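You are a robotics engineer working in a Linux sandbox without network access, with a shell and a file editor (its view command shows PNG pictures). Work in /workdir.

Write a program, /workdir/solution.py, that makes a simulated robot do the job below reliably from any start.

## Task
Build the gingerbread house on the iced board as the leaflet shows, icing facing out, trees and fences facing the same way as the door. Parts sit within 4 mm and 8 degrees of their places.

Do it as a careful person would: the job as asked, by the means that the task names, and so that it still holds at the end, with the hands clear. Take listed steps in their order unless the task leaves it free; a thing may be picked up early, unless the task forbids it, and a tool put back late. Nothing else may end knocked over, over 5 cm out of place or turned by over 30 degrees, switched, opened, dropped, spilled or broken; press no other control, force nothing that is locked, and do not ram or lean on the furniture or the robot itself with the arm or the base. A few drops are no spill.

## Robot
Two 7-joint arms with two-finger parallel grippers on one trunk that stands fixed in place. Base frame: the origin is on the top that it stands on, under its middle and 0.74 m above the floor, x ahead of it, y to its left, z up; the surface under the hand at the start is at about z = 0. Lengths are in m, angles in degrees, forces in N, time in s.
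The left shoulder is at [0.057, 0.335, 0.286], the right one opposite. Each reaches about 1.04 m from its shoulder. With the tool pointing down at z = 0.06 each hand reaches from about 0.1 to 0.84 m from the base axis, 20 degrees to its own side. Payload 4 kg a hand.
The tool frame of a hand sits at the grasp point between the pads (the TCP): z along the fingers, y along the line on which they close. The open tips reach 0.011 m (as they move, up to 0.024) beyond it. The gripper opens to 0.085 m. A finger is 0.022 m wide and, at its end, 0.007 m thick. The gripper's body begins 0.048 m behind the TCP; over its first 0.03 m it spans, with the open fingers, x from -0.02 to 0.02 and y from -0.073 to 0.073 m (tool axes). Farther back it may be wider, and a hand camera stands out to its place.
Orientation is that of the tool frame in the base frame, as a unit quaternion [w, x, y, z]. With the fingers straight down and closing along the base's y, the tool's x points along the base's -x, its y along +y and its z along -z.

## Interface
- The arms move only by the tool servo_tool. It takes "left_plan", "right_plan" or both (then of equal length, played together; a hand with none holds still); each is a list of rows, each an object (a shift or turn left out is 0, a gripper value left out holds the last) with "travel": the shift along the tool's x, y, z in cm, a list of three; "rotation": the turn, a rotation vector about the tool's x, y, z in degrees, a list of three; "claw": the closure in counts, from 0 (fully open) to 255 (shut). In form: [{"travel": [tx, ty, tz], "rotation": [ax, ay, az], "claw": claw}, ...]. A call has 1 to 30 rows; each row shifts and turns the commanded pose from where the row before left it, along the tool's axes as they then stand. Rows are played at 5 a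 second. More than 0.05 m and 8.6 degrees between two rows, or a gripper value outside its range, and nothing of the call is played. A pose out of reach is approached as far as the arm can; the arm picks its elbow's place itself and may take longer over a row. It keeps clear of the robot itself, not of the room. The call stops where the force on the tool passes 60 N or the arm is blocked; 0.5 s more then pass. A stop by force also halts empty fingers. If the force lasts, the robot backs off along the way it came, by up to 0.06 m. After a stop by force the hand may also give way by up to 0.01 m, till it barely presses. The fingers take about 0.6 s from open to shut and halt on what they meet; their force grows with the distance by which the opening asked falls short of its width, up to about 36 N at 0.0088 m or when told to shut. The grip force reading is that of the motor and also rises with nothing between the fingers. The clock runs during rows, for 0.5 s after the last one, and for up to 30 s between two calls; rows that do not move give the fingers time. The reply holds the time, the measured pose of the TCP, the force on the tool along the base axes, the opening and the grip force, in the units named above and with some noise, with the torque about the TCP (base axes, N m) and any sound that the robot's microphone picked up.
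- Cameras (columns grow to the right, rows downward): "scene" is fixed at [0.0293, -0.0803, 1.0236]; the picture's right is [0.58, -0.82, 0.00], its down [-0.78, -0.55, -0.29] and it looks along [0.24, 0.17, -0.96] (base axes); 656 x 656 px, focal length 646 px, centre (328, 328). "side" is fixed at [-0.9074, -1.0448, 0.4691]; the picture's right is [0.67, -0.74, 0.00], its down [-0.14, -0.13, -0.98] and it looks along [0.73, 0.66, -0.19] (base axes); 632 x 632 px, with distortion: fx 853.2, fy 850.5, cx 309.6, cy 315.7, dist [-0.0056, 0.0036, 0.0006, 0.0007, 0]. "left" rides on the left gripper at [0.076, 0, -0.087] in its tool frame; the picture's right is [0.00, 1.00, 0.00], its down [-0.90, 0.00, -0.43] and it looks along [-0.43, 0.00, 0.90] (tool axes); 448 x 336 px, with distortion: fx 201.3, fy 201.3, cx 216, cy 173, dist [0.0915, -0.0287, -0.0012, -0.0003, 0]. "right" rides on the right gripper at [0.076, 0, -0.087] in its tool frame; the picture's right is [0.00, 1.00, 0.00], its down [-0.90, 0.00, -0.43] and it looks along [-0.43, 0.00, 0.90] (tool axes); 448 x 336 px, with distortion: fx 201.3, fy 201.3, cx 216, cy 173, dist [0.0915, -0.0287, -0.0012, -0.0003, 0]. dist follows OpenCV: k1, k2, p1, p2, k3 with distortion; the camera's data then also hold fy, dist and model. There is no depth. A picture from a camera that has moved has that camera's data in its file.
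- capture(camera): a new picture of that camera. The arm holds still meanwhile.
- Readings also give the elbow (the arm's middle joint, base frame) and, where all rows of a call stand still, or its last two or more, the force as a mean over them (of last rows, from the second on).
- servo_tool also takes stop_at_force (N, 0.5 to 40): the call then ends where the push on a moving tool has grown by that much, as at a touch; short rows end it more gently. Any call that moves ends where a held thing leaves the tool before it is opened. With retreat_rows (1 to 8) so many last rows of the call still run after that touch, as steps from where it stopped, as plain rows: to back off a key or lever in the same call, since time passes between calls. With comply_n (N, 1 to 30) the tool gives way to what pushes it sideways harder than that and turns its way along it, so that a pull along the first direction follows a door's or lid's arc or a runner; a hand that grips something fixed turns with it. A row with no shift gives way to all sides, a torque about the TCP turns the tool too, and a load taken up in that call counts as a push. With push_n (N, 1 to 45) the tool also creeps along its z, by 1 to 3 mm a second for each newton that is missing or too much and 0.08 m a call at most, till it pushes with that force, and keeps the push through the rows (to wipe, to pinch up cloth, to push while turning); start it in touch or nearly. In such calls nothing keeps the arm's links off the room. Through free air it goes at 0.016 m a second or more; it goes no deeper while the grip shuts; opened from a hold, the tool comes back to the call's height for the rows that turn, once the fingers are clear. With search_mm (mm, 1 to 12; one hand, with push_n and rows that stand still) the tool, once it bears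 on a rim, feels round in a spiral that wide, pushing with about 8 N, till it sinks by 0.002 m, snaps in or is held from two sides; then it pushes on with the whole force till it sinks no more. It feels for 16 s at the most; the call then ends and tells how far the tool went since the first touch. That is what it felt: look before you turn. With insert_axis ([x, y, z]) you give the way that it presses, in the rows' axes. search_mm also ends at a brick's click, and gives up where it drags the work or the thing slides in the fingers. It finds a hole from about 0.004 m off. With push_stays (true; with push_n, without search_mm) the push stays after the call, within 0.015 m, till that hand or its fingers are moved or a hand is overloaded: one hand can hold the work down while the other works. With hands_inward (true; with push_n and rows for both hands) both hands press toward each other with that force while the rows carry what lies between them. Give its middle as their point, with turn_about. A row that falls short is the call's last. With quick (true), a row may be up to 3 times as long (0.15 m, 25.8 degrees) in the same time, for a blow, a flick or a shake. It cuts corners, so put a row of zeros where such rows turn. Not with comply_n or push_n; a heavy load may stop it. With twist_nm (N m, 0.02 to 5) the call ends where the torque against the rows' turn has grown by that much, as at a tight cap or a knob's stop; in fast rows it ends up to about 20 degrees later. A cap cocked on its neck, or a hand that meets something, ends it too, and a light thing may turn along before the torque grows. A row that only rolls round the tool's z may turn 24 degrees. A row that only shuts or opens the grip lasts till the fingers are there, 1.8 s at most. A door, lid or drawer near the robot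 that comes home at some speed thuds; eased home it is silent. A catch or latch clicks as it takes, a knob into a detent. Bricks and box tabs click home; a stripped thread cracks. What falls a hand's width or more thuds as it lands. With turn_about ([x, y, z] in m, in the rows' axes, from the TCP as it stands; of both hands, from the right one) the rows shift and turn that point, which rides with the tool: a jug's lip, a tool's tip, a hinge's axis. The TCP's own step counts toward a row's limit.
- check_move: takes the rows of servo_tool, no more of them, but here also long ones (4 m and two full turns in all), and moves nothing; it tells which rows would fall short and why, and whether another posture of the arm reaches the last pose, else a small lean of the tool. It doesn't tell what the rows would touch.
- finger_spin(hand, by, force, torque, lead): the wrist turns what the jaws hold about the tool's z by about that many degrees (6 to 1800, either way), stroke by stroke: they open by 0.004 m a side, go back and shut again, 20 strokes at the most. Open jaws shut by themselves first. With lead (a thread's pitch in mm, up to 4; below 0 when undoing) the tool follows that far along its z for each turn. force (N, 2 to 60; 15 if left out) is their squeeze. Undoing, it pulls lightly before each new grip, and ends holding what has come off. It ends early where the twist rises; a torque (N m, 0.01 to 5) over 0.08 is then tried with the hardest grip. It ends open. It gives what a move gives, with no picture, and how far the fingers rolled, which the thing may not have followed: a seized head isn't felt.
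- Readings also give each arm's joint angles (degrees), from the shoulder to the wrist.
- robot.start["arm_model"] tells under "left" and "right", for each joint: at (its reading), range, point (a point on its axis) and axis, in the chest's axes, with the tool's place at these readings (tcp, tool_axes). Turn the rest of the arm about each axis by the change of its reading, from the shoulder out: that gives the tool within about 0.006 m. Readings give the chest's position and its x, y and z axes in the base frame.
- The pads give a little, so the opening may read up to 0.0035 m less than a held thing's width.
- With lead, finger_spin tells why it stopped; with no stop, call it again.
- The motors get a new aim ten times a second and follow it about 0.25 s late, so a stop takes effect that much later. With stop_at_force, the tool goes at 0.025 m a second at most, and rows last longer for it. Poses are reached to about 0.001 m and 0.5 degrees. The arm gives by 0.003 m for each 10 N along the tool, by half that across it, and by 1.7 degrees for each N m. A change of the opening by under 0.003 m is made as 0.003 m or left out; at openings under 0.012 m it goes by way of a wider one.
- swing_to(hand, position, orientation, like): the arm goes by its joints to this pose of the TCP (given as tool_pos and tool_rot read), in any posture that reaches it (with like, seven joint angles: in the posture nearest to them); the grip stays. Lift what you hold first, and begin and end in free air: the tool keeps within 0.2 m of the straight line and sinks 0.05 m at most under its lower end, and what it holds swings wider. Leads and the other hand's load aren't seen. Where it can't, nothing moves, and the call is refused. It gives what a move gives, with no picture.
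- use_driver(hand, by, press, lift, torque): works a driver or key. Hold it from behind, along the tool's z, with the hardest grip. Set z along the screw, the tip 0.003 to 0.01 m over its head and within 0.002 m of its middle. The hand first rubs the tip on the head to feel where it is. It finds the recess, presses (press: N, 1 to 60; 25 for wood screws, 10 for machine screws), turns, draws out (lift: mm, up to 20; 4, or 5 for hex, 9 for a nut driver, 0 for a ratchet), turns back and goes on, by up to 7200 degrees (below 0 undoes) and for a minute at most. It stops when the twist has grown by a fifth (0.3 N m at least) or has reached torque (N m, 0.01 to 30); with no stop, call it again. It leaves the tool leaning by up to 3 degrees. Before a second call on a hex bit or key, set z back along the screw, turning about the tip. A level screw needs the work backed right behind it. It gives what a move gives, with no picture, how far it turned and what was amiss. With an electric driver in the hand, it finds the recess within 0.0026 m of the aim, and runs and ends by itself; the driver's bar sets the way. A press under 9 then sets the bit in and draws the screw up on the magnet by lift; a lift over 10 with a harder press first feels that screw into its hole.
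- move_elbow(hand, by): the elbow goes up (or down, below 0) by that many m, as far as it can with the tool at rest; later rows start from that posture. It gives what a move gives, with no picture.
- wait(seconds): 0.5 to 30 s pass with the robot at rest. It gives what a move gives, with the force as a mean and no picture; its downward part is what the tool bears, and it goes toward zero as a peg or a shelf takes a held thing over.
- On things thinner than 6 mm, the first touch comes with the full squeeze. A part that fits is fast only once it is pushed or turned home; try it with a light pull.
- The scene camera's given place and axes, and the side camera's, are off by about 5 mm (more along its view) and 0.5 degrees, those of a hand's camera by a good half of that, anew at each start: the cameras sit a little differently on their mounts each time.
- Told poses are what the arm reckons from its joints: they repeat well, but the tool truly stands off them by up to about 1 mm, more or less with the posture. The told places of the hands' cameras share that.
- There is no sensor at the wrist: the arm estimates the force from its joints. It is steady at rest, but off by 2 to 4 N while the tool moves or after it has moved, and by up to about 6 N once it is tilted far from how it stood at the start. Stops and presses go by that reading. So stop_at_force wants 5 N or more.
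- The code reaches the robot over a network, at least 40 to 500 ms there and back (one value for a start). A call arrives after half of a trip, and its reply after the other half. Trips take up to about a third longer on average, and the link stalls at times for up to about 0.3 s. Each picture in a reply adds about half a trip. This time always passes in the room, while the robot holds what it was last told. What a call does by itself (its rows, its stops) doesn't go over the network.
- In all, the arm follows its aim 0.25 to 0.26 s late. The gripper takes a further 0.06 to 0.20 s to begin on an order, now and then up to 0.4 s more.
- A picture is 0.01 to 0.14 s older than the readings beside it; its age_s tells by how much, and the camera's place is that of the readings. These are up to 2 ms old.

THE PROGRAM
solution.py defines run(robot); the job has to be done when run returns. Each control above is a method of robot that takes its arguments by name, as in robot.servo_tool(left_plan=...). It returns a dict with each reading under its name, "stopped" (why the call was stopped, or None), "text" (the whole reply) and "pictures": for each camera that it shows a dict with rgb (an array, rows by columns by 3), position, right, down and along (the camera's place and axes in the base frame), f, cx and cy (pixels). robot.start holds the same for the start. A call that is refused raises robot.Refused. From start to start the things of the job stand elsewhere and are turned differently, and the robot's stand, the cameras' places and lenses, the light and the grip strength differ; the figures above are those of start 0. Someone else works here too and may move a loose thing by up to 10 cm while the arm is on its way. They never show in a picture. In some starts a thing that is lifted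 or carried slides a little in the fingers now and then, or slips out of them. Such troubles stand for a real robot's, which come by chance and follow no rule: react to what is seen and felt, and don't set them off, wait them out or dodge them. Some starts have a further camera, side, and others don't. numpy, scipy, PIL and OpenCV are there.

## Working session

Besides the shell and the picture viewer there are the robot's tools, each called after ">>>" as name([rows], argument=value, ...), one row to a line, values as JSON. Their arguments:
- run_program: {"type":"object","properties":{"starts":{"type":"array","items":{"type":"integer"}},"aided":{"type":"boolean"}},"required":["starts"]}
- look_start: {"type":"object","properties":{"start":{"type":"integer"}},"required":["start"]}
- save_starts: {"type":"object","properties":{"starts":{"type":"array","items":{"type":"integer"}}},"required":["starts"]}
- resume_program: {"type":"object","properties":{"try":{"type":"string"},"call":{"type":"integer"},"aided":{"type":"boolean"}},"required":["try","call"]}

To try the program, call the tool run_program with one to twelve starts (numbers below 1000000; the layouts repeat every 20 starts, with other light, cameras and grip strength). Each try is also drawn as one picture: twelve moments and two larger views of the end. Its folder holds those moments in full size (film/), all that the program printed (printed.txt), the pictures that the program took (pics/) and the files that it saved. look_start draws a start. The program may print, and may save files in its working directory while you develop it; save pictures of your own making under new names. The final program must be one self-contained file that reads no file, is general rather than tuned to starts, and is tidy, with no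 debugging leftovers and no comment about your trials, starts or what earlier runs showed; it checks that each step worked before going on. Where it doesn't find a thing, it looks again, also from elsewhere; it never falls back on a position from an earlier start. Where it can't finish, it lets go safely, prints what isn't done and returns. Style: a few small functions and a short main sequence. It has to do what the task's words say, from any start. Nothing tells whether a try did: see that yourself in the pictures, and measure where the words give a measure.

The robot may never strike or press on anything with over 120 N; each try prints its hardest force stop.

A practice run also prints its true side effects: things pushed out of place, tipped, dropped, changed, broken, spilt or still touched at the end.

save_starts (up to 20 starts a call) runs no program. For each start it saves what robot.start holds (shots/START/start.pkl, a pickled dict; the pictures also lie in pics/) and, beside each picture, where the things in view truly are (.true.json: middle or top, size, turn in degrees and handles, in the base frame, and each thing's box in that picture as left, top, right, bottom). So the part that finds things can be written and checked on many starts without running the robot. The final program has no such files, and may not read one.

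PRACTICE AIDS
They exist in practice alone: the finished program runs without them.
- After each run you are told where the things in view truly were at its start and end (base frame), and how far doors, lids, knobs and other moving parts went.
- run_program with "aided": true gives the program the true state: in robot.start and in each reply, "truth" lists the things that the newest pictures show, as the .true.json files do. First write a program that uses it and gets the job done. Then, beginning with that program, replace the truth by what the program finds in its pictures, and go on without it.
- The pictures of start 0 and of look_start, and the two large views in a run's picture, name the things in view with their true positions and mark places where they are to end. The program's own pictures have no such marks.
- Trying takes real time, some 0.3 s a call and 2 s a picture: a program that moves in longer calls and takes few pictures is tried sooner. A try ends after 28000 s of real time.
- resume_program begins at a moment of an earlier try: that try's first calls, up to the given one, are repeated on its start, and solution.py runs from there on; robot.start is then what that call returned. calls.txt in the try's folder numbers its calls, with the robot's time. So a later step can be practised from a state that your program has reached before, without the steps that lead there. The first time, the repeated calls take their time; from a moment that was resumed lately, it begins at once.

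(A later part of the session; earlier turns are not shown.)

```bash
cd /workdir/dev; ls; wc -l p*.py dbg.py; cat build.sh; cat t37.py
```

```text
M0.pkl
a.txt
b.txt
ba.py
base.py
build.sh
col.py
dbg.py
e1.py
e10.py
e11.py
e12.py
e13.py
e14.py
e15.py
e16.py
e17.py
e18.py
e2.py
e3.py
e4.py
e5.py
e6.py
e7.py
e8.py
e9.py
f2.py
face.py
last_build.py
lib.py
mont.py
o1.txt
o2.txt
o3.txt
old
p1_geom.py
p2_see.py
p3_arm.py
p4_site.py
p5_plan.py
p6_work.py
pin.py
plot.py
r.py
res.sh
sim.py
sub.py
sum.sh
t1.py
t10.py
t11.py
t12.py
t13.py
t2.py
t20.py
t21.py
t22.py
t23.py
t24.py
t25.py
t26.py
t27.py
t28.py
t3.py
t30.py
t31.py
t32.py
t33.py
t34.py
t35.py
t36.py
t37.py
t4.py
t5.py
t6.py
t7.py
t8.py
t9.py
unused.py
vb.py
vf.py
vis0.py
vr.py
wall.npy
  353 p1_geom.py
  344 p2_see.py
  425 p3_arm.py
  226 p4_site.py
  229 p5_plan.py
  290 p6_work.py
   16 pin.py
   14 plot.py
   91 dbg.py
 1988 total
#!/bin/bash
cd /workdir/dev
if [ "$1" = final ]; then cat p1_geom.py p2_see.py p3_arm.py p4_site.py p5_plan.py p6_work.py | grep -v '# DEV$' > ../solution.py
else cat p1_geom.py p2_see.py p3_arm.py p4_site.py p5_plan.py p6_work.py dbg.py "$@" > ../solution.py; fi
python -c "exec(open('../solution.py').read())" && wc -l ../solution.py; python -m pyflakes ../solution.py 2>/dev/null | head
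exec(open('lib.py').read())
import sys
def load_some(run,idx):
    D=pickle.load(open(f'/workdir/runs/{run}/log.pkl','rb')); D['shots']=[D['shots'][i] for i in idx]; D['fits']=[]; pickle.dump(D,open('/tmp/log.pkl','wb'))
    _g=glob.glob; glob.glob=lambda p:['/tmp/log.pkl'] if 'log.pkl' in p else _g(p)
    D,S=load('x'); glob.glob=_g; return D,S
CASES=[('033_start42',range(3,18),(.3962,-.3775,-4.9)),('033_start42',range(117,132),(.3962,-.3775,-4.9)),('033_start46',range(71,86),(.5475,-.3554,-157)),('029_start34',range(3,18),None)]
if __name__=='__main__':
  ims=[]
  for run,idx,p in CASES:
    D,S=load_some(run,idx); fixed=[unbody(b) for b in D['fixed']]
    if p is None: T=truth_pose([t for t in truth(14) if 'lolli' in t['name']][0])
    else: T=shift(p[0],p[1])@turn('z',p[2])@shift(*-carry(LOLLIPOP.rest,np.zeros(3))*[1,1,0])@LOLLIPOP.rest
    o=Overlay(S,fixed[:2]); ball=carry(T,LOLLIPOP.ball); out=[]; row=[]
    for k,(s,c) in enumerate(zip(S,o.clear)):
        px=s.pixels(ball[None])
        if sample(c,px,0)[0]>0:
            out.append('%d:%.1f'%(k,sample(s.filled('red'),px)[0])); row.append(draw(s,[(LOLLIPOP,T)],2,90))
    f=fit_resting(S,LOLLIPOP,T,[]); L=o.layer('red',.012); i,j=np.unravel_index(norm(TABLE-ball[:2],axis=2).argmin(),L.shape)
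    print(run,ball,out,'layer %.2f'%L[i,j],'fit %d/%d'%(f.met,f.due),[(carry(g,LOLLIPOP.ball)[:2]*1000).round().tolist() for g in o.search(LOLLIPOP,LOLLIPOP.rest,6)])
    ims+=(row+[np.zeros((180,180,3),np.uint8)]*7)[:7]
  mont(ims,'/workdir/v/a.png',7)
```

```bash
cd /workdir/dev; cat p1_geom.py p2_see.py
```

```text
"""Build the gingerbread house on the iced board.

The cameras are trued up against the board, and the pieces are found by laying their known outlines on the pictures.
Then, in the leaflet's order, one hand takes each piece with a light grip and sets it in its seat while the other
hand's camera watches. Each piece is measured before and after it is let go, and the whole house once more at the end.
"""
from contextlib import contextmanager
from dataclasses import dataclass
from functools import lru_cache
from itertools import islice, product

import cv2
import numpy as np
from scipy.ndimage import map_coordinates
from scipy.spatial import cKDTree
from scipy.spatial.transform import Rotation

MM = 0.001
UP = np.array([0.0, 0.0, 1.0])
inv = np.linalg.inv
norm = np.linalg.norm


# ---------------------------------------------------------------- poses

def unit(v):
    return np.asarray(v, float) / (norm(v, axis=-1, keepdims=True) + 1e-12)


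def frame(axes=np.eye(3), origin=(0, 0, 0)):
    T = np.eye(4)
    T[:3, :3], T[:3, 3] = axes, origin
    return T


def shift(x=0.0, y=0.0, z=0.0):
    return frame(origin=(x, y, z))


def turn(axis, degrees):
    return frame(Rotation.from_euler(axis, degrees, degrees=True).as_matrix())


def motion(twist):
    """The pose that a shift and a rotation vector stand for."""
    return frame(Rotation.from_rotvec(twist[3:]).as_matrix(), twist[:3])


def twist_of(T):
    return np.r_[T[:3, 3], Rotation.from_matrix(T[:3, :3]).as_rotvec()]


def adjoint(T):
    R = T[:3, :3]
    return np.block([[R, np.cross(T[:3, 3], R.T).T], [np.zeros((3, 3)), R]])


def carry(T, points):
    return np.asarray(points) @ T[:3, :3].T + T[:3, 3]


def apart(A, B):
    """Distance (m) and angle (degrees) between two poses."""
    d = twist_of(inv(A) @ B)
    return norm(d[:3]), np.degrees(norm(d[3:]))


def spread(mm, degrees):
    """Six standard deviations of a pose."""
    return np.r_[np.broadcast_to(mm, 3) * MM, np.radians(np.broadcast_to(degrees, 3))]


DOWN = turn("y", 180)
LYING = turn("x", 90)


# ---------------------------------------------------------------- shapes

def rectangle(x0, x1, z0, z1):
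    return [(x0, z0), (x1, z0), (x1, z1), (x0, z1)]


def circle(radius, x=0, z=0):
    angles = np.radians(np.arange(0, 360, 30))
    return np.c_[x + radius * np.cos(angles), z + radius * np.sin(angles)]


def mirrored(right_half):
    return right_half + [(-x, z) for x, z in right_half[::-1] if x]


class Prism:
    """An outline (x, z in mm, anticlockwise) drawn out along y, with rounded edges."""

    def __init__(self, outline, thickness, colour=None, radius=0.6, place=np.eye(4)):
        self.colour, self.radius, self.place = colour, radius * MM, place
        outline = np.array(outline, float) * MM
        along = unit(np.roll(outline, -1, 0) - outline)
        self.normals = np.c_[along[:, 1], -along[:, 0]]
        before = np.roll(self.normals, 1, 0)
        mitre = (self.normals + before) / (1 + (self.normals * before).sum(1, keepdims=True))
        self.core = outline - self.radius * mitre
        self.half = thickness * MM / 2 - self.radius
        self.corners = carry(place, [[(x, y, z) for x, z in outline] for y in np.array([-0.5, 0.5]) * thickness * MM])

    def edges(self, step):
        """Rows of point, direction and the two normals that meet there, along all convex edges."""
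        rows, y = [], np.array([0.0, 1.0, 0.0])
        core, normals = np.insert(self.core, 1, 0, 1), np.insert(self.normals, 1, 0, 1)
        for i, (a, b) in enumerate(zip(core, np.roll(core, -1, 0))):
            lines = [(a + s * self.half * y, b + s * self.half * y, normals[i], s * y) for s in (-1, 1)]
            if np.cross(normals[i], normals[i - 1])[1] > 0:
                lines.append((a - self.half * y, a + self.half * y, normals[i - 1], normals[i]))
            for p, q, first, second in lines:
                n = int(np.ceil(norm(q - p) / step))
                rows += [(p + (q - p) * (k + 0.5) / n, unit(q - p), first, second) for k in range(n)]
        rows = np.array(rows) @ self.place[:3, :3].T
        rows[:, 0] += self.place[:3, 3]
        return rows

    def distance(self, points):
        """Signed distance of points from the surface."""
        p = carry(inv(self.place), points)
        side = np.roll(self.core, -1, 0) - self.core
        w = p[:, None, ::2] - self.core
        t = np.clip((w * side).sum(2) / (side * side).sum(1), 0, 1)
        across = norm(w - t[..., None] * side, axis=2).min(1)
        spans = (w[..., 1] >= 0) != (w[..., 1] >= side[:, 1])
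        left = (side[:, 0] * w[..., 1] > side[:, 1] * w[..., 0]) == (side[:, 1] > 0)
        across[(spans & left).sum(1) % 2 == 1] *= -1
        d = np.c_[across, abs(p[:, 1]) - self.half]
        return norm(d.clip(0), axis=1) + d.max(1).clip(max=0) - self.radius


class Shape:
    def __init__(self, *prisms, step=2.5):
        self.prisms = prisms
        edges = [p.edges(step * MM) for p in prisms]
        self.edges = np.concatenate(edges)
        self.radii = np.concatenate([[p.radius] * len(e) for p, e in zip(prisms, edges)])
        self.colours = np.concatenate([[p.colour] * len(e) for p, e in zip(prisms, edges)])
        self.outward = unit(self.edges[:, 2] + self.edges[:, 3])
        self.skin = self.edges[:, 0] + self.radii[:, None] * self.outward
        self.low, self.high = self.skin.min(0), self.skin.max(0)
        self.middle, self.colour = (self.low + self.high) / 2, prisms[0].colour

    def distance(self, points):
        return np.min([p.distance(points) for p in self.prisms], axis=0)

    def filling(self, step, depth=0.0):
        """A grid of points that lie at least this deep inside."""
        counts = np.round((self.high - self.low) / step).clip(1).astype(int)
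        grid = self.low + (np.indices(counts).reshape(3, -1).T + 0.5) / counts * (self.high - self.low)
        return grid[self.distance(grid) < -depth]

    def probes(self, count=70):
        """Pairs of points just inside and just outside, and the colour inside."""
        pick = np.random.default_rng(0).permutation(len(self.skin))[:count]
        skin, out = self.skin[pick], self.outward[pick]
        return skin - 3.5 * MM * out, skin + 6 * MM * out, self.colours[pick]

    def rim(self, eye):
        """The outline as seen from eye: points, outward normals and colours."""
        point, along, first, second = self.edges.transpose(1, 0, 2)
        sight = unit(point - eye)
        on = ((first * sight).sum(1) > 0) != ((second * sight).sum(1) > 0)
        out = unit(np.cross(sight, along))
        out *= np.sign((out * (first + second)).sum(1))[:, None]
        return (point + self.radii[:, None] * out)[on], out[on], along[on], self.colours[on]


class Sheet(Shape):
    """A white thing that is known by the edges in one of its faces: rows of point, outward normal and direction."""

    def __init__(self, prism, marks, margin):
        super().__init__(prism, step=20)
        self.marks, self.margin = np.array(marks).transpose(1, 0, 2), margin * MM

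    def rim(self, eye):
        return (*self.marks, np.full(self.marks.shape[1], "white"))

    def probes(self, count=110):
        points, out, _ = self.marks[:, np.random.default_rng(0).permutation(self.marks.shape[1])[:count]]
        return points - self.margin * out, points + self.margin * out, np.full(len(points), "white")


def border(x, y, width, depth, sign, step=4):
    """Marks round a rectangle (mm) that is white inside (sign 1) or outside (sign -1)."""
    rows = []
    for out in np.array([(1, 0, 0), (-1, 0, 0), (0, 1, 0), (0, -1, 0)]):
        along = out[[1, 0, 2]]
        reach, length = abs(out) @ (width, depth, 0) / 2, abs(along) @ (width, depth, 0) / 2
        for t in np.linspace(2 - length, length - 2, int(2 * length / step) + 1):
            rows.append((((x, y, 0) + out * reach + along * t) * MM, out * sign, along))
    return rows


def iced_board():
    """The origin is the middle of its top, and the fences stand at -y."""
    cuts = [(0, 35, 90.6, 97.6), (26, -52, 6.5, 6.5), (-66, -52, 19, 7.6), (66, -52, 19, 7.6),
            (-52, -94, 61, 7.6), (52, -94, 61, 7.6)]
    marks = border(0, 0, 196, 224, 1) + border(0, 35, 75.4, 82.4, 1) + [m for cut in cuts for m in border(*cut, -1)]
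    return Sheet(Prism(rectangle(-98, 98, -18, 0), 224, "white"), marks, 4.2)


def leaflet():
    """The origin is the middle of its lower edge, and it leans toward +x."""
    lean = turn("y", -60.5)[:3, :3]
    marks = [np.array(m) @ lean.T for m in border(152, 0, 304, 420, 1, 8) if m[0][0] < 0.2]
    return Sheet(Prism([(0, 0), (193, 0), (150, 265)], 420, "white"), marks, 8)


class Hold:
    """An upright tool pose at a place for the pads, the width there, and the tool's leans about its closing axis.

    The finger tips stay above floor. Lengths are given in mm, and the place is that on the piece posed as in rest.
    """

    def __init__(self, place, width, leans, floor=-1000, cost=0.0, heading=0, rest=np.eye(4)):
        self.pose = inv(rest) @ shift(*np.array(place) * MM) @ turn("z", heading) @ DOWN
        self.width, self.leans, self.floor, self.cost = width * MM, leans, floor * MM, cost


def both_ways(*leans):
    return tuple(sorted({0, *leans, *(-lean for lean in leans)}))


class Part(Shape):
    """A kind of piece, with its origin under its middle and z up as it stands in the house.

    makeshifts: holds that only serve to lay it elsewhere; sunk: how deep (mm) it sits in the board; rest: how it
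    stands or lies at first.
    """

    def __init__(self, name, prisms, holds, makeshifts=(), sunk=0, rest=np.eye(4)):
        super().__init__(*prisms)
        self.name, self.holds, self.makeshifts, self.rest = name, holds, list(makeshifts), rest
        self.sunk, self.flat = sunk * MM, len(prisms) == 1 and sunk > 0


class Plate(Part):
    """A flat biscuit that stands in a rack, with its icing toward -y."""

    def __init__(self, name, right_half, places, colour="brown"):
        holds = [Hold((x, 0, z), 7, both_ways(8, 16, 30), 15, 0.3 * rank) for rank, (x, z) in enumerate(places)]
        super().__init__(name, [Prism(mirrored(right_half), 7, colour)], holds, sunk=12, rest=shift(z=6 * MM))


def gumdrop(x, colour):
    return Prism(np.r_[circle(9, x, 15)[:7], circle(9, x, 9)[6:], [(x + 9, 9)]], 18, colour, 8.6)


class Lollipop(Part):
    """A ball on a stick. The stick is as pale as the board, so its edges are known by any contrast."""
    ball = 57 * MM * UP

    def __init__(self):
        rest = shift(z=11 * MM) @ turn("y", 82) @ shift(z=-57 * MM)
        prisms = [Prism(circle(11, 0, 57), 22, "red", 10.5), Prism(circle(3), 47, "white", 0.3, shift(z=23.5 * MM) @ LYING)]
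        ball = Hold((0, 0, 11), 22, both_ways(10, 22, 29, 37, 44, 52, 59, 66), rest=rest)
        stick = Hold((-28, 0, 6), 6, both_ways(10, 20), cost=1.5, rest=rest)
        ends = [Hold((-23, -lean / 10, 7), 68, [lean], cost=3, heading=90, rest=rest) for lean in both_ways(10, 20, 30)]
        super().__init__("lollipop", prisms, [ball], [stick, *ends], 12, rest)

    def probes(self):
        ring = np.insert(circle(MM), 0, 0, 1)
        stick, side = np.outer(np.linspace(4, 39, 8) * MM, UP), np.resize([(0, 9 * MM, 0), (0, -9 * MM, 0)], (8, 3))
        inside, outside = np.r_[self.ball + 6 * ring, stick], np.r_[self.ball + 17 * ring, stick + side]
        return inside, outside, np.repeat(["red", "white"], [len(ring), len(stick)])

    def rim(self, eye):
        centre = self.ball
        side = unit(np.cross(eye, UP))
        below = unit(np.cross(centre - eye, side))
        angles = np.radians(np.arange(40, 321, 14))[:, None]
        ball = np.cos(angles) * below * -np.sign(below[2]) + np.sin(angles) * side
        stick = [(z * MM * UP + 3 * MM * s * side, s * side, UP) for z in range(2, 44, 2) for s in (1, -1)]
        end = unit(np.cross(side, UP)) * np.sign(np.cross(side, UP) @ eye) * np.sign(eye[2])
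        tip = [(2.2 * MM * unit(end + t * side), -UP, np.cross(UP, unit(end + t * side))) for t in (-0.5, 0, 0.5)]
        rows = np.r_[np.stack([centre + 11 * MM * ball, ball, np.cross(ball, unit(centre - eye))], 1), stick, tip]
        return (*rows.transpose(1, 0, 2), np.where(np.arange(len(rows)) < len(ball), "red", "any"))


class Wall(Plate):
    """Between the gables its outline is brown on brown, so the bars of its two windows count as edges too."""

    def __init__(self):
        super().__init__("wall", [(41, 0), (41, 64)], [(0, 48)])
        x, z, steps = np.array([1.0, 0, 0]), UP, (-7, -5, -3, 3, 5, 7)
        self.bars = np.array([((np.array([middle, -3.8, 36]) + bar * across + step * along) * MM, across, along)
                              for middle in (-19.3, 19.3) for across, along, pitch in ((x, z, 10), (z, x, 11))
                              for bar in (-pitch, 0, pitch) for step in steps]).transpose(1, 0, 2)

    def rim(self, eye):
        outline = super().rim(eye)
        if unit(eye - self.middle)[1] > -0.55:
            return outline
        return [np.concatenate(pair) for pair in zip(outline, (*self.bars, np.full(self.bars.shape[1], "icing")))]


GABLE = Plate("gable", [(45, 0), (45, 46), (56.5, 56.5), (61.3, 62.2), (56.6, 66.2), (52, 61), (0, 104.7)], [(0, 82)])
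WALL = Wall()
TREE = Plate("tree", [(9, 0), (9, 18), (21, 18), (14, 35), (16, 35), (9, 51), (11, 51), (0, 70)], [(0, 48), (0, 56)], "green")
FENCE = Plate("fence", [(30, 0), (30, 33), (24, 38), (18, 33), (12, 38), (6, 33), (0, 38)],
              [(0, 28), (0, 34), (-12, 34), (12, 34)])
SLAB = Part("roof slab",
            [Prism(rectangle(-59, 59, 0, 7), 66, "brown"), gumdrop(-42, "yellow"), gumdrop(0, "red"), gumdrop(42, "yellow")],
            [Hold((0, 0, 4), 66, both_ways(15, 30, 45), 1.5)],
            [Hold((0, 0, 8), 17, both_ways(12, 24), 8.5, 2, heading) for heading in (0, 45, 90, 135)])
CHIMNEY = Part("chimney", [Prism([(0, 13), (16, 0), (16, 38), (-16, 38), (-16, 0)], 22, "red")],
               [Hold((0, 0, 27), 22, both_ways(15, 30, 45), 16), Hold((0, 0, 27), 32, both_ways(15, 30, 45), 16, 0.3, 90)])
LOLLIPOP = Lollipop()
BOARD = iced_board()
LEAFLET = leaflet()
WINDOW_WALL = Shape(Prism([(193, 0), (400, 0), (400, 1200), (150, 1200), (150, 280), (193, 280)], 3000), step=900)
UNSEEN = Shape(Prism([(-900, 0), (400, 0), (400, 280), (130, 280), (35, 115), (-900, 115)], 3000), step=900)
POST = Shape(Prism(circle(58), 70, place=shift(z=0.035) @ LYING),
             Prism([(-110, 60), (78, 60), (78, 112), (10, 112), (-120, 900), (-170, 900)], 52), step=900)


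def reach_of_tips(gap):
    """How far the finger tips stand beyond the TCP at this opening."""
    return np.sqrt(0.05715 ** 2 - (gap / 2 - 0.0049) ** 2) - 0.0332


@lru_cache(None)
def gripper(gap_mm):
    """Fingers, links and palm in the tool frame."""
    y, z = gap_mm / 2, reach_of_tips(gap_mm * MM) / MM
    finger = [(y, z), (y, z - 38), (y - 1, z - 56), (y + 28, z - 60), (y + 26, z - 49), (y + 13, z - 40),
              (y + 12, z - 7), (y + 7, z)]
< truncated lines 332-420 >
...le)[1] < 0], 2) if shape is WALL else mask

    def likeness(self, colour):
        """How much each pixel looks like a colour, 0 to 1."""
        if not self.maps:
            rgb = cv2.GaussianBlur(self.rgb, (0, 0), 0.6) / self.camera.white.astype(np.float32)
            r, g, b = np.log(rgb + 5).transpose(2, 0, 1)
            u, v = r - g, b - g
            self.maps = {
                "brown": ramp(u, 0.27, 0.42) * ramp(u + v, 0.48, 0.34) * ramp(u + v, -0.3, -0.12),
                "red": ramp(u, 0.32, 0.5) * ramp(u + 1.5 * v, 0.08, 0.26),
                "green": ramp(u, -0.08, -0.28) * ramp(v, -0.1, -0.3),
                "yellow": ramp(u + v, -0.35, -0.6) * ramp(u, -0.05, 0.08),
                "white": rgb.min(2) / np.percentile(rgb.min(2), 98),
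                "wood": ramp(u, 0.04, 0.09) * ramp(u, 0.36, 0.28) * ramp(v, -0.03, -0.08) * ramp(v, -0.5, -0.4),
            }
        return self.maps[colour]

    def bare(self):
        """How much each pixel looks like the bare table."""
        r, g, b = np.log(cv2.GaussianBlur(self.rgb, (0, 0), 1.2) + 5).transpose(2, 0, 1)
        wood = (self.likeness("wood") > 0.9) & (self.likeness("white") < 0.6) & (self.covered([]) == 0)
        if wood.sum() < 500:
            return self.likeness("wood").astype(np.float32)
        off = np.hypot(r - g - np.median((r - g)[wood]), b - g - np.median((b - g)[wood]))
        return (ramp(off, 0.075, 0.05) * (g < np.median(g[wood]) + 0.45)).astype(np.float32)

    def filled(self, colour):
        """The likeness with the thin lines of icing closed."""
        image = self.likeness(colour).astype(np.float32)
        if colour in ("brown", "green", "red"):
            return cv2.morphologyEx(image, cv2.MORPH_CLOSE, np.ones((5, 5), np.uint8))
        return image.clip(max=1)


def sample(image, pixels, order=1):
    return map_coordinates(image, np.moveaxis(pixels[..., ::-1], -1, 0), order=order, mode="nearest")


def find_edges(shot, colour, pixels, normals, reach):
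    """Where each normal leaves the colour, in pixels from its start, and whether it clearly does."""
    steps = np.arange(-reach - 2.5, reach + 2.6, 0.5)
    line = pixels[:, None] + steps[:, None] * normals[:, None]
    if colour == "any":
        profile = np.stack([np.log(sample(shot.rgb[..., c], line) + 5) for c in range(3)], -1)
    else:
        profile = sample(shot.likeness(colour), line)
    three = (profile[:, :-2] + profile[:, 1:-1] + profile[:, 2:]) / 3
    fall, sharp, steps = three[:, :-6] - three[:, 6:], profile[:, 3:-5] - profile[:, 5:-3], steps[4:-4]
    if colour == "any":
        fall, sharp = np.sqrt(norm(fall, axis=2)), np.sqrt(norm(sharp, axis=2))
    best = np.argmax((fall + 0.5 * sharp) * (1 - 0.3 * abs(steps) / reach), axis=1)
    clear = fall[np.arange(len(best)), best] > (0.15 if colour == "white" else 0.4)
    offset = steps[best]
    for _ in range(2):
        line = pixels[:, None] + (offset[:, None] + np.linspace(-2, 2, 9))[..., None] * normals[:, None]
        rgb = np.stack([sample(shot.rgb[..., c], line) for c in range(3)], -1)
        contrast = rgb[:, 0] - rgb[:, -1]
        share = ((rgb - rgb[:, -1:]) * contrast[:, None]).sum(2) / ((contrast ** 2).sum(1)[:, None] + 1)
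        offset = offset + (share[:, 1:-1].sum(1) / 2 - 1.75).clip(-0.8, 0.8)
    return offset, clear


def find_icing(shot, pixels, normals, reach):
    """Where each normal crosses a line of icing, in pixels from its start, and whether it clearly does."""
    steps = np.arange(-reach - 2, reach + 2.1, 0.5)
    profile = sample(shot.rgb[..., 2], pixels[:, None] + steps[:, None] * normals[:, None]) + 5
    windows = np.lib.stride_tricks.sliding_window_view(profile, 9, axis=1)
    ridge = np.log(windows[..., 3:6].mean(2) / windows[..., [0, -1]].max(2))
    rows, best = np.arange(len(pixels)), np.argmax(ridge * (1 - 0.3 * abs(steps[4:-4]) / reach), axis=1)
    mass = (windows[rows, best] - windows[rows, best][:, [0, -1]].max(1, keepdims=True)).clip(1e-3)
    return steps[4:-4][best] + mass @ np.linspace(-2, 2, 9) / mass.sum(1), ridge[rows, best] > 0.25


def visible_rim(shot, shape, T, mask, floor):
    """Of the outline that nothing hides: pixels, normals, colours, how far a twist moves each along its normal, and
    how much each counts, which is little on an edge that is seen end on."""
    eye = carry(inv(T), shot.pose[:3, 3])
    points, out, along, colours = shape.rim(eye)
    pixels = shot.pixels(points, T)
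    tangent = unit(shot.pixels(points + 1e-4 * along, T) - pixels)
    normals = tangent[:, ::-1] * [1, -1]
    normals *= np.sign(((shot.pixels(points + 1e-4 * out, T) - pixels) * normals).sum(1))[:, None]
    slope = np.stack([((shot.pixels(points + 1e-5 * e, T) - pixels) * normals).sum(1) for e in np.eye(3)], 1) / 1e-5
    worth = ramp(norm(np.cross(along, unit(points - eye)), axis=1), 0.1, 0.6)
    free = (sample(mask, pixels, 0) <= (colours == "icing")) & (carry(T, points)[:, 2] > floor)
    return pixels[free], normals[free], colours[free], np.c_[slope, np.cross(points, slope)][free], worth[free]


def equations(jacobian, colours, offset, weight):
    """Normal equations for a small motion, allowing for the whole outline looking a little swollen or shrunk."""
    rows = np.c_[jacobian, colours != "icing", offset]
    sums = rows.T * weight @ rows
    sums -= np.outer(sums[6], sums[6]) / (sums[6, 6] + 0.4 ** -2)
    return sums[:6, :6], sums[:6, 7]


def measure(shot, shape, T, mask, reach, floor=-1.0):
    """Normal equations for moving the shape onto its edges, and counts of edges met and due."""
    pixels, normals, colours, jacobian, worth = visible_rim(shot, shape, T, mask, floor)
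    offset, clear = np.zeros(len(pixels)), np.zeros(len(pixels), bool)
    for colour in set(colours):
        own = colours == colour
        lines = pixels[own], normals[own], reach
        offset[own], clear[own] = find_icing(shot, *lines) if colour == "icing" else find_edges(shot, colour, *lines)
    weight = worth * clear / (1 + (offset / (0.3 * reach)) ** 2) / (0.5 * reach) ** 2
    return *equations(jacobian, colours, offset, weight), worth[clear & (abs(offset) < 1.2)].sum(), worth.sum()


def loosened(hessian, gradient, shot, T, slack):
    """The same equations, allowing for the camera's pose being a little off in this shot."""
    to_shape = adjoint(inv(T) @ shot.pose)
    damp = inv(np.eye(6) + hessian @ to_shape @ np.diag(slack ** 2) @ to_shape.T)
    return damp @ hessian, damp @ gradient


SLACK = spread(0.3, 0.06)


def prior_for(shape, sigma):
    to_centre = adjoint(shift(*-shape.middle))
    return to_centre.T @ np.diag(sigma ** -2.0) @ to_centre


@dataclass
class Match:
    """A fitted pose, with the numbers of outline points that meet an edge and that are in view."""
    pose: np.ndarray = None
    met: float = 0
    due: float = 0

    @property
    def share(self):
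        return self.met / max(self.due, 12)

    @property
    def evidence(self):
        return self.met - 0.5 * (self.due - self.met)


def fit(shots, shape, guess, sigma, bodies=(), reaches=(6, 4, 3, 2, 1.5, 1.5), floor=-1.0, slack=SLACK):
    """The pose near a guess (sigma: in the shape's axes) that lays the outline on the pictures' edges."""
    masks = [shot.hiding(shape, guess, bodies) for shot in shots]
    T, prior = guess, prior_for(shape, sigma)
    for reach in reaches:
        hessian, gradient, met, due = prior.copy(), prior @ twist_of(inv(T) @ guess), 0, 0
        for shot, mask in zip(shots, masks):
            h, g, m, d = measure(shot, shape, T, mask, reach, floor)
            h, g = loosened(h, g, shot, T, slack)
            hessian, gradient, met, due = hessian + h, gradient + g, met + m, due + d
        T = T @ motion(np.linalg.solve(hessian, gradient))
    return Match(T, met, due)


def best_fit(shots, shape, guesses, sigma, bodies=(), **options):
    """The best match from several first guesses."""
    fits = [fit(shots, shape, T, sigma, bodies, **options) for T in guesses]
    return max(fits, key=lambda found: found.evidence, default=Match())


def insight(shot, shape, T, room):
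    """How much a picture would tell about the pose of a shape on the board, as a normal matrix."""
    *_, colours, jacobian, worth = visible_rim(shot, shape, T, shot.hiding(shape, T, room.pieces()), room.icing)
    return equations(jacobian, colours, np.zeros(len(colours)), worth)[0]


def face_colours(shot, piece, bodies):
    """Of the face that a flat piece shows: whether it is the -y one, whether it is iced, and whether it has a red door."""
    eye = carry(inv(piece.pose), shot.pose[:3, 3])
    points = piece.shape.filling(2 * MM, 2.4 * MM) * [1, 0, 1] + [0, np.sign(eye[1]) * 3.5 * MM, 0]
    pixels = shot.pixels(points, piece.pose)
    nearer = [b for b in bodies if carry(inv(piece.pose), b.middle)[1] * np.sign(eye[1]) > 0.01]
    free = (sample(shot.covered(nearer, 1), pixels, 0) == 0) & (points[:, 2] > piece.shape.sunk + 3 * MM)
    door = free & (abs(points[:, 0]) < 8 * MM) & (abs(points[:, 2] - 31 * MM) < 9 * MM)
    icing = (sample(shot.likeness(piece.shape.colour), pixels[free]) < 0.6).sum() / max(free.sum(), 1)
    red = (sample(shot.likeness("red"), pixels[door]) > 0.5).sum() / max(door.sum(), 1)
    return eye[1] < 0, icing, red


def calibrate(shots, board):
    """Adjust the cameras' mounts and the board's pose to all these pictures of the board."""
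    cameras = list(dict.fromkeys(shot.camera for shot in shots))
    masks, guess = [shot.covered([]) for shot in shots], board
    prior = np.concatenate([spread([20, 20, 0.7], [0.1, 0.1, 5])] + [c.doubt for c in cameras]) ** -2.0
    for reach in (9, 7, 5, 3, 2, 1.5, 1.5):
        drift = np.concatenate([twist_of(inv(board) @ guess)] + [-twist_of(c.mount) for c in cameras])
        hessian, gradient = np.diag(prior), prior * drift
        for shot, mask in zip(shots, masks):
            h, g = loosened(*measure(shot, BOARD, board, mask, reach)[:2], shot, board, SLACK)
            link, k = np.eye(6, len(prior)), 6 + 6 * cameras.index(shot.camera)
            link[:, k:k + 6] = -adjoint(inv(board) @ shot.pose)
            hessian, gradient = hessian + link.T @ h @ link, gradient + link.T @ g
        steps = np.linalg.solve(hessian, gradient).reshape(-1, 6)
        board = board @ motion(steps[0])
        for camera, step in zip(cameras, steps[1:]):
            camera.mount = camera.mount @ motion(step)
    return board


def balance_white(shots, board):
    """Take each camera's white from the board."""
    for camera in {shot.camera for shot in shots}:
        colours = []
        for shot in (shot for shot in shots if shot.camera is camera):
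            pixels = shot.pixels(BOARD.probes()[0], board)
            pixels = pixels[sample(shot.covered([]), pixels, 0) == 0]
            colours.append(np.column_stack([sample(shot.rgb[..., c], pixels) for c in range(3)]))
            shot.maps = {}
        colours = np.concatenate(colours)
        if len(colours) > 20:
            camera.white = np.median(colours, axis=0) / np.median(colours[:, 1])


CELL = 3 * MM
TABLE = np.stack(np.meshgrid(np.arange(-0.2, 0.85, CELL), np.arange(-0.8, 0.8, CELL), indexing="ij"), -1)


class Overlay:
    """Several pictures laid over each other on level planes above the table."""

    def __init__(self, shots, bodies=()):
        self.shots, self.layers = shots, {}
        self.clear = [1.0 - shot.covered(bodies, 1).astype(np.float32) for shot in shots]

    def votes(self, images, z):
        """Per cell at this height: the sum of the images over the views that see it, and their number."""
        total, count = 0, 0
        coarse, cells = np.insert(TABLE[::4, ::4], 2, z, axis=-1), np.indices(TABLE.shape[:2], np.float32)[::-1] / 4
        for shot, image, clear in zip(self.shots, images, self.clear):
            pixels = cv2.remap(shot.pixels(coarse).astype(np.float32), *cells, cv2.INTER_LINEAR, borderMode=cv2.BORDER_REPLICATE)
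            seen = cv2.remap(clear, pixels, None, cv2.INTER_NEAREST)
            total, count = total + seen * cv2.remap(image, pixels, None, cv2.INTER_LINEAR), count + seen
        return total, count

    def layer(self, colour, z):
        key = colour, round(z / 0.006) * 0.006
        if key not in self.layers:
            total, count = self.votes([shot.filled(colour) for shot in self.shots], key[1])
            self.layers[key] = (total / count.clip(min(1.5, len(self.shots)))) ** 2
        return self.layers[key]

    def clutter(self):
        """Points up to a hand's height at which most of the views do not see the bare table."""
        images, points, standing = [shot.bare() for shot in self.shots], [], True
        for z in np.arange(0.006, 0.11, 0.012):
            total, count = self.votes(images, z)
            standing = standing & (total < 0.4 * count)
            solid = cv2.morphologyEx(standing.astype(np.uint8), cv2.MORPH_OPEN, np.ones((4, 4), np.uint8))[::2, ::2] > 0
            points.append(np.insert(TABLE[::2, ::2][solid], 2, z, 1))
        return np.concatenate(points)

    def search(self, shape, rest, count, floor=0.0, angles=np.arange(0, 360, 5), where=True):
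        """The likeliest poses of a shape that lies as in rest, at any place and heading."""
        inside, outside, colours = shape.probes()
        centre = carry(rest, shape.middle) * [1, 1, 0]
        inside, outside = carry(rest, inside) - centre, carry(rest, outside) - centre
        keep = inside[:, 2] > floor
        inside, outside, colours = inside[keep], outside[keep], colours[keep]
        core = np.argmin(norm(inside[:, :2], axis=1) + (colours != shape.colour))
        near = np.ones((2 * int(norm(inside[core, :2]) / CELL) + 1,) * 2, np.uint8)
        likely = (cv2.dilate(self.layer(colours[core], inside[core, 2]), near) > 0.3) & where
        likely[:50], likely[-40:], likely[:, :50], likely[:, -50:] = 0, 0, 0, 0
        if likely.sum() > 12000:
            likely[::2], likely[:, ::2] = 0, 0
        cells = np.flatnonzero(likely)
        turns, score = np.array([turn("z", a)[:2, :3] for a in angles]), np.zeros((len(angles), len(cells)), np.float32)
        for points, weight in ((inside, 1.0), (outside, -1.0)):
            for point, colour in zip(points, colours):
                offsets = np.round(turns @ point / CELL).astype(int) @ [TABLE.shape[1], 1]
                score += weight / len(points) * self.layer(colour, max(point[2], 0)).take(cells + offsets[:, None], mode="clip")
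        places, found = TABLE.reshape(-1, 2)[cells], []
        while len(found) < count and score.size and score.max() > 0.05:
            a, c = np.unravel_index(score.argmax(), score.shape)
            found.append(shift(*places[c]) @ turn("z", angles[a]) @ shift(*-centre) @ rest)
            period = 360 if shape in (BOARD, LOLLIPOP) else 180
            alike = abs((angles - angles[a] + period / 2) % period - period / 2) < 25
            score[np.ix_(alike, norm(places - places[c], axis=1) < 0.02)] = 0
        return found
```

```bash
cd /workdir/dev; sed -n 325,353p p1_geom.py; sed -n 1,72p p2_see.py
```

```text
@lru_cache(None)
def gripper(gap_mm):
    """Fingers, links and palm in the tool frame."""
    y, z = gap_mm / 2, reach_of_tips(gap_mm * MM) / MM
    finger = [(y, z), (y, z - 38), (y - 1, z - 56), (y + 28, z - 60), (y + 26, z - 49), (y + 13, z - 40),
              (y + 12, z - 7), (y + 7, z)]
    inner = [(y, z - 42), (5, -78), (21, -78), (y + 16, z - 42)]
    outer = [(y + 20, z - 52), (min(y + 28, 52), -96), (63, -100), (66, -84), (y + 32, z - 51)]
    prisms = [Prism(rectangle(-44, 44, -150, -70), 70, place=turn("z", 90))]
    for side in (90, -90):
        prisms += [Prism(outline, width, place=turn("z", side)) for outline, width in ((finger, 22), (inner, 39), (outer, 28))]
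    shape = Shape(*prisms, step=7)
    shape.skin = np.r_[shape.skin, shape.filling(0.013)]
    shape.skin = shape.skin[shape.skin[:, 2] > -0.105]
    return shape


@dataclass(eq=False)
class Body:
    """share: how much of its outline the pictures showed when it was found; step: the one that set it in the house."""
    shape: Shape
    pose: np.ndarray
    share: float = 0.7
    step: object = None

    @property
    def middle(self):
        return carry(self.pose, self.shape.middle)


# ---------------------------------------------------------------- pictures

SPHERE = unit(np.indices((3, 3, 3)).reshape(3, -1).T - 1)


def ramp(value, zero, one):
    return np.clip((value - zero) / (one - zero), 0, 1)


class Camera:
    """What has been learnt about one camera: the error of its told pose and its white."""

    def __init__(self, doubt):
        self.mount, self.doubt, self.white = np.eye(4), doubt, np.ones(3)


class Shot:
    """A picture, with the grippers (bodies) and arm links (balls) as they stood."""

    def __init__(self, data, camera, hands, balls):
        u, _, v = np.linalg.svd(np.column_stack([data["right"], data["down"], data["along"]]))
        self.told, self.camera, self.hands, self.balls = frame(u @ v, data["position"]), camera, hands, balls
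        self.rgb = data["rgb"].astype(np.float32)
        self.focal = np.array([data["f"], data.get("fy", data["f"])])
        self.centre = np.array([data["cx"], data["cy"]])
        self.dist = data.get("dist", np.zeros(5))
        self.nudge, self.maps = np.eye(4), {}

    @property
    def pose(self):
        return self.told @ self.camera.mount @ self.nudge

    def pixels(self, points, T=np.eye(4)):
        q = carry(inv(self.pose) @ T, points)
        x, y = np.moveaxis((q[..., :2] / q[..., 2:].clip(1e-3)).clip(-1.7, 1.7), -1, 0)
        k1, k2, p1, p2, k3 = self.dist
        r = x * x + y * y
        s = r.clip(max=2.5)
        g = 1 + s * (k1 + s * (k2 + s * k3))
        bent = np.stack([x * g + 2 * p1 * x * y + p2 * (r + 2 * x * x), y * g + p1 * (r + 2 * y * y) + 2 * p2 * x * y], -1)
        return bent * self.focal + self.centre

    def covered(self, bodies, margin=3):
        """Mask of the pixels that these bodies or the robot may cover."""
        mask = np.zeros(self.rgb.shape[:2], np.uint8)
        for body in list(bodies) + self.hands:
            for prism in body.shape.prisms:
                if carry(inv(self.pose) @ body.pose, prism.corners)[..., 2].max() > 0:
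                    near, far = np.round(self.pixels(prism.corners, body.pose)).astype(np.int32)
                    sides = np.stack([near, np.roll(near, 1, 0), np.roll(far, 1, 0), far], 1)
                    for face in (near, far, *sides):
                        cv2.fillPoly(mask, [face], 1)
        depth = carry(inv(self.pose), self.balls[:, :3])[:, 2]
        for ball in self.balls[depth > self.balls[:, 3]]:
            cv2.fillConvexPoly(mask, cv2.convexHull(self.pixels(ball[:3] + ball[3] * SPHERE).astype(np.int32)), 1)
        mask[:2], mask[-2:], mask[:, :2], mask[:, -2:] = 1, 1, 1, 1
        return cv2.dilate(mask, np.ones((2 * margin + 1,) * 2, np.uint8))

    def hiding(self, shape, T, bodies):
        """Per pixel: 1 where a shape's outline may be hidden or mistaken, 2 where a wall's icing may be hidden too."""
        eye = self.pose[:3, 3]
        reach = norm(carry(T, shape.skin) - eye, axis=1).max()
        alike = ("red", "green") if shape is LOLLIPOP else (shape.colour,)
        mask = self.covered([b for b in bodies if b.shape.colour in alike or norm(b.middle - eye) < reach])
        return mask + self.covered([b for b in bodies if carry(inv(T), b.middle)[1] < 0], 2) if shape is WALL else mask

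    def likeness(self, colour):
        """How much each pixel looks like a colour, 0 to 1."""
        if not self.maps:
            rgb = cv2.GaussianBlur(self.rgb, (0, 0), 0.6) / self.camera.white.astype(np.float32)
```

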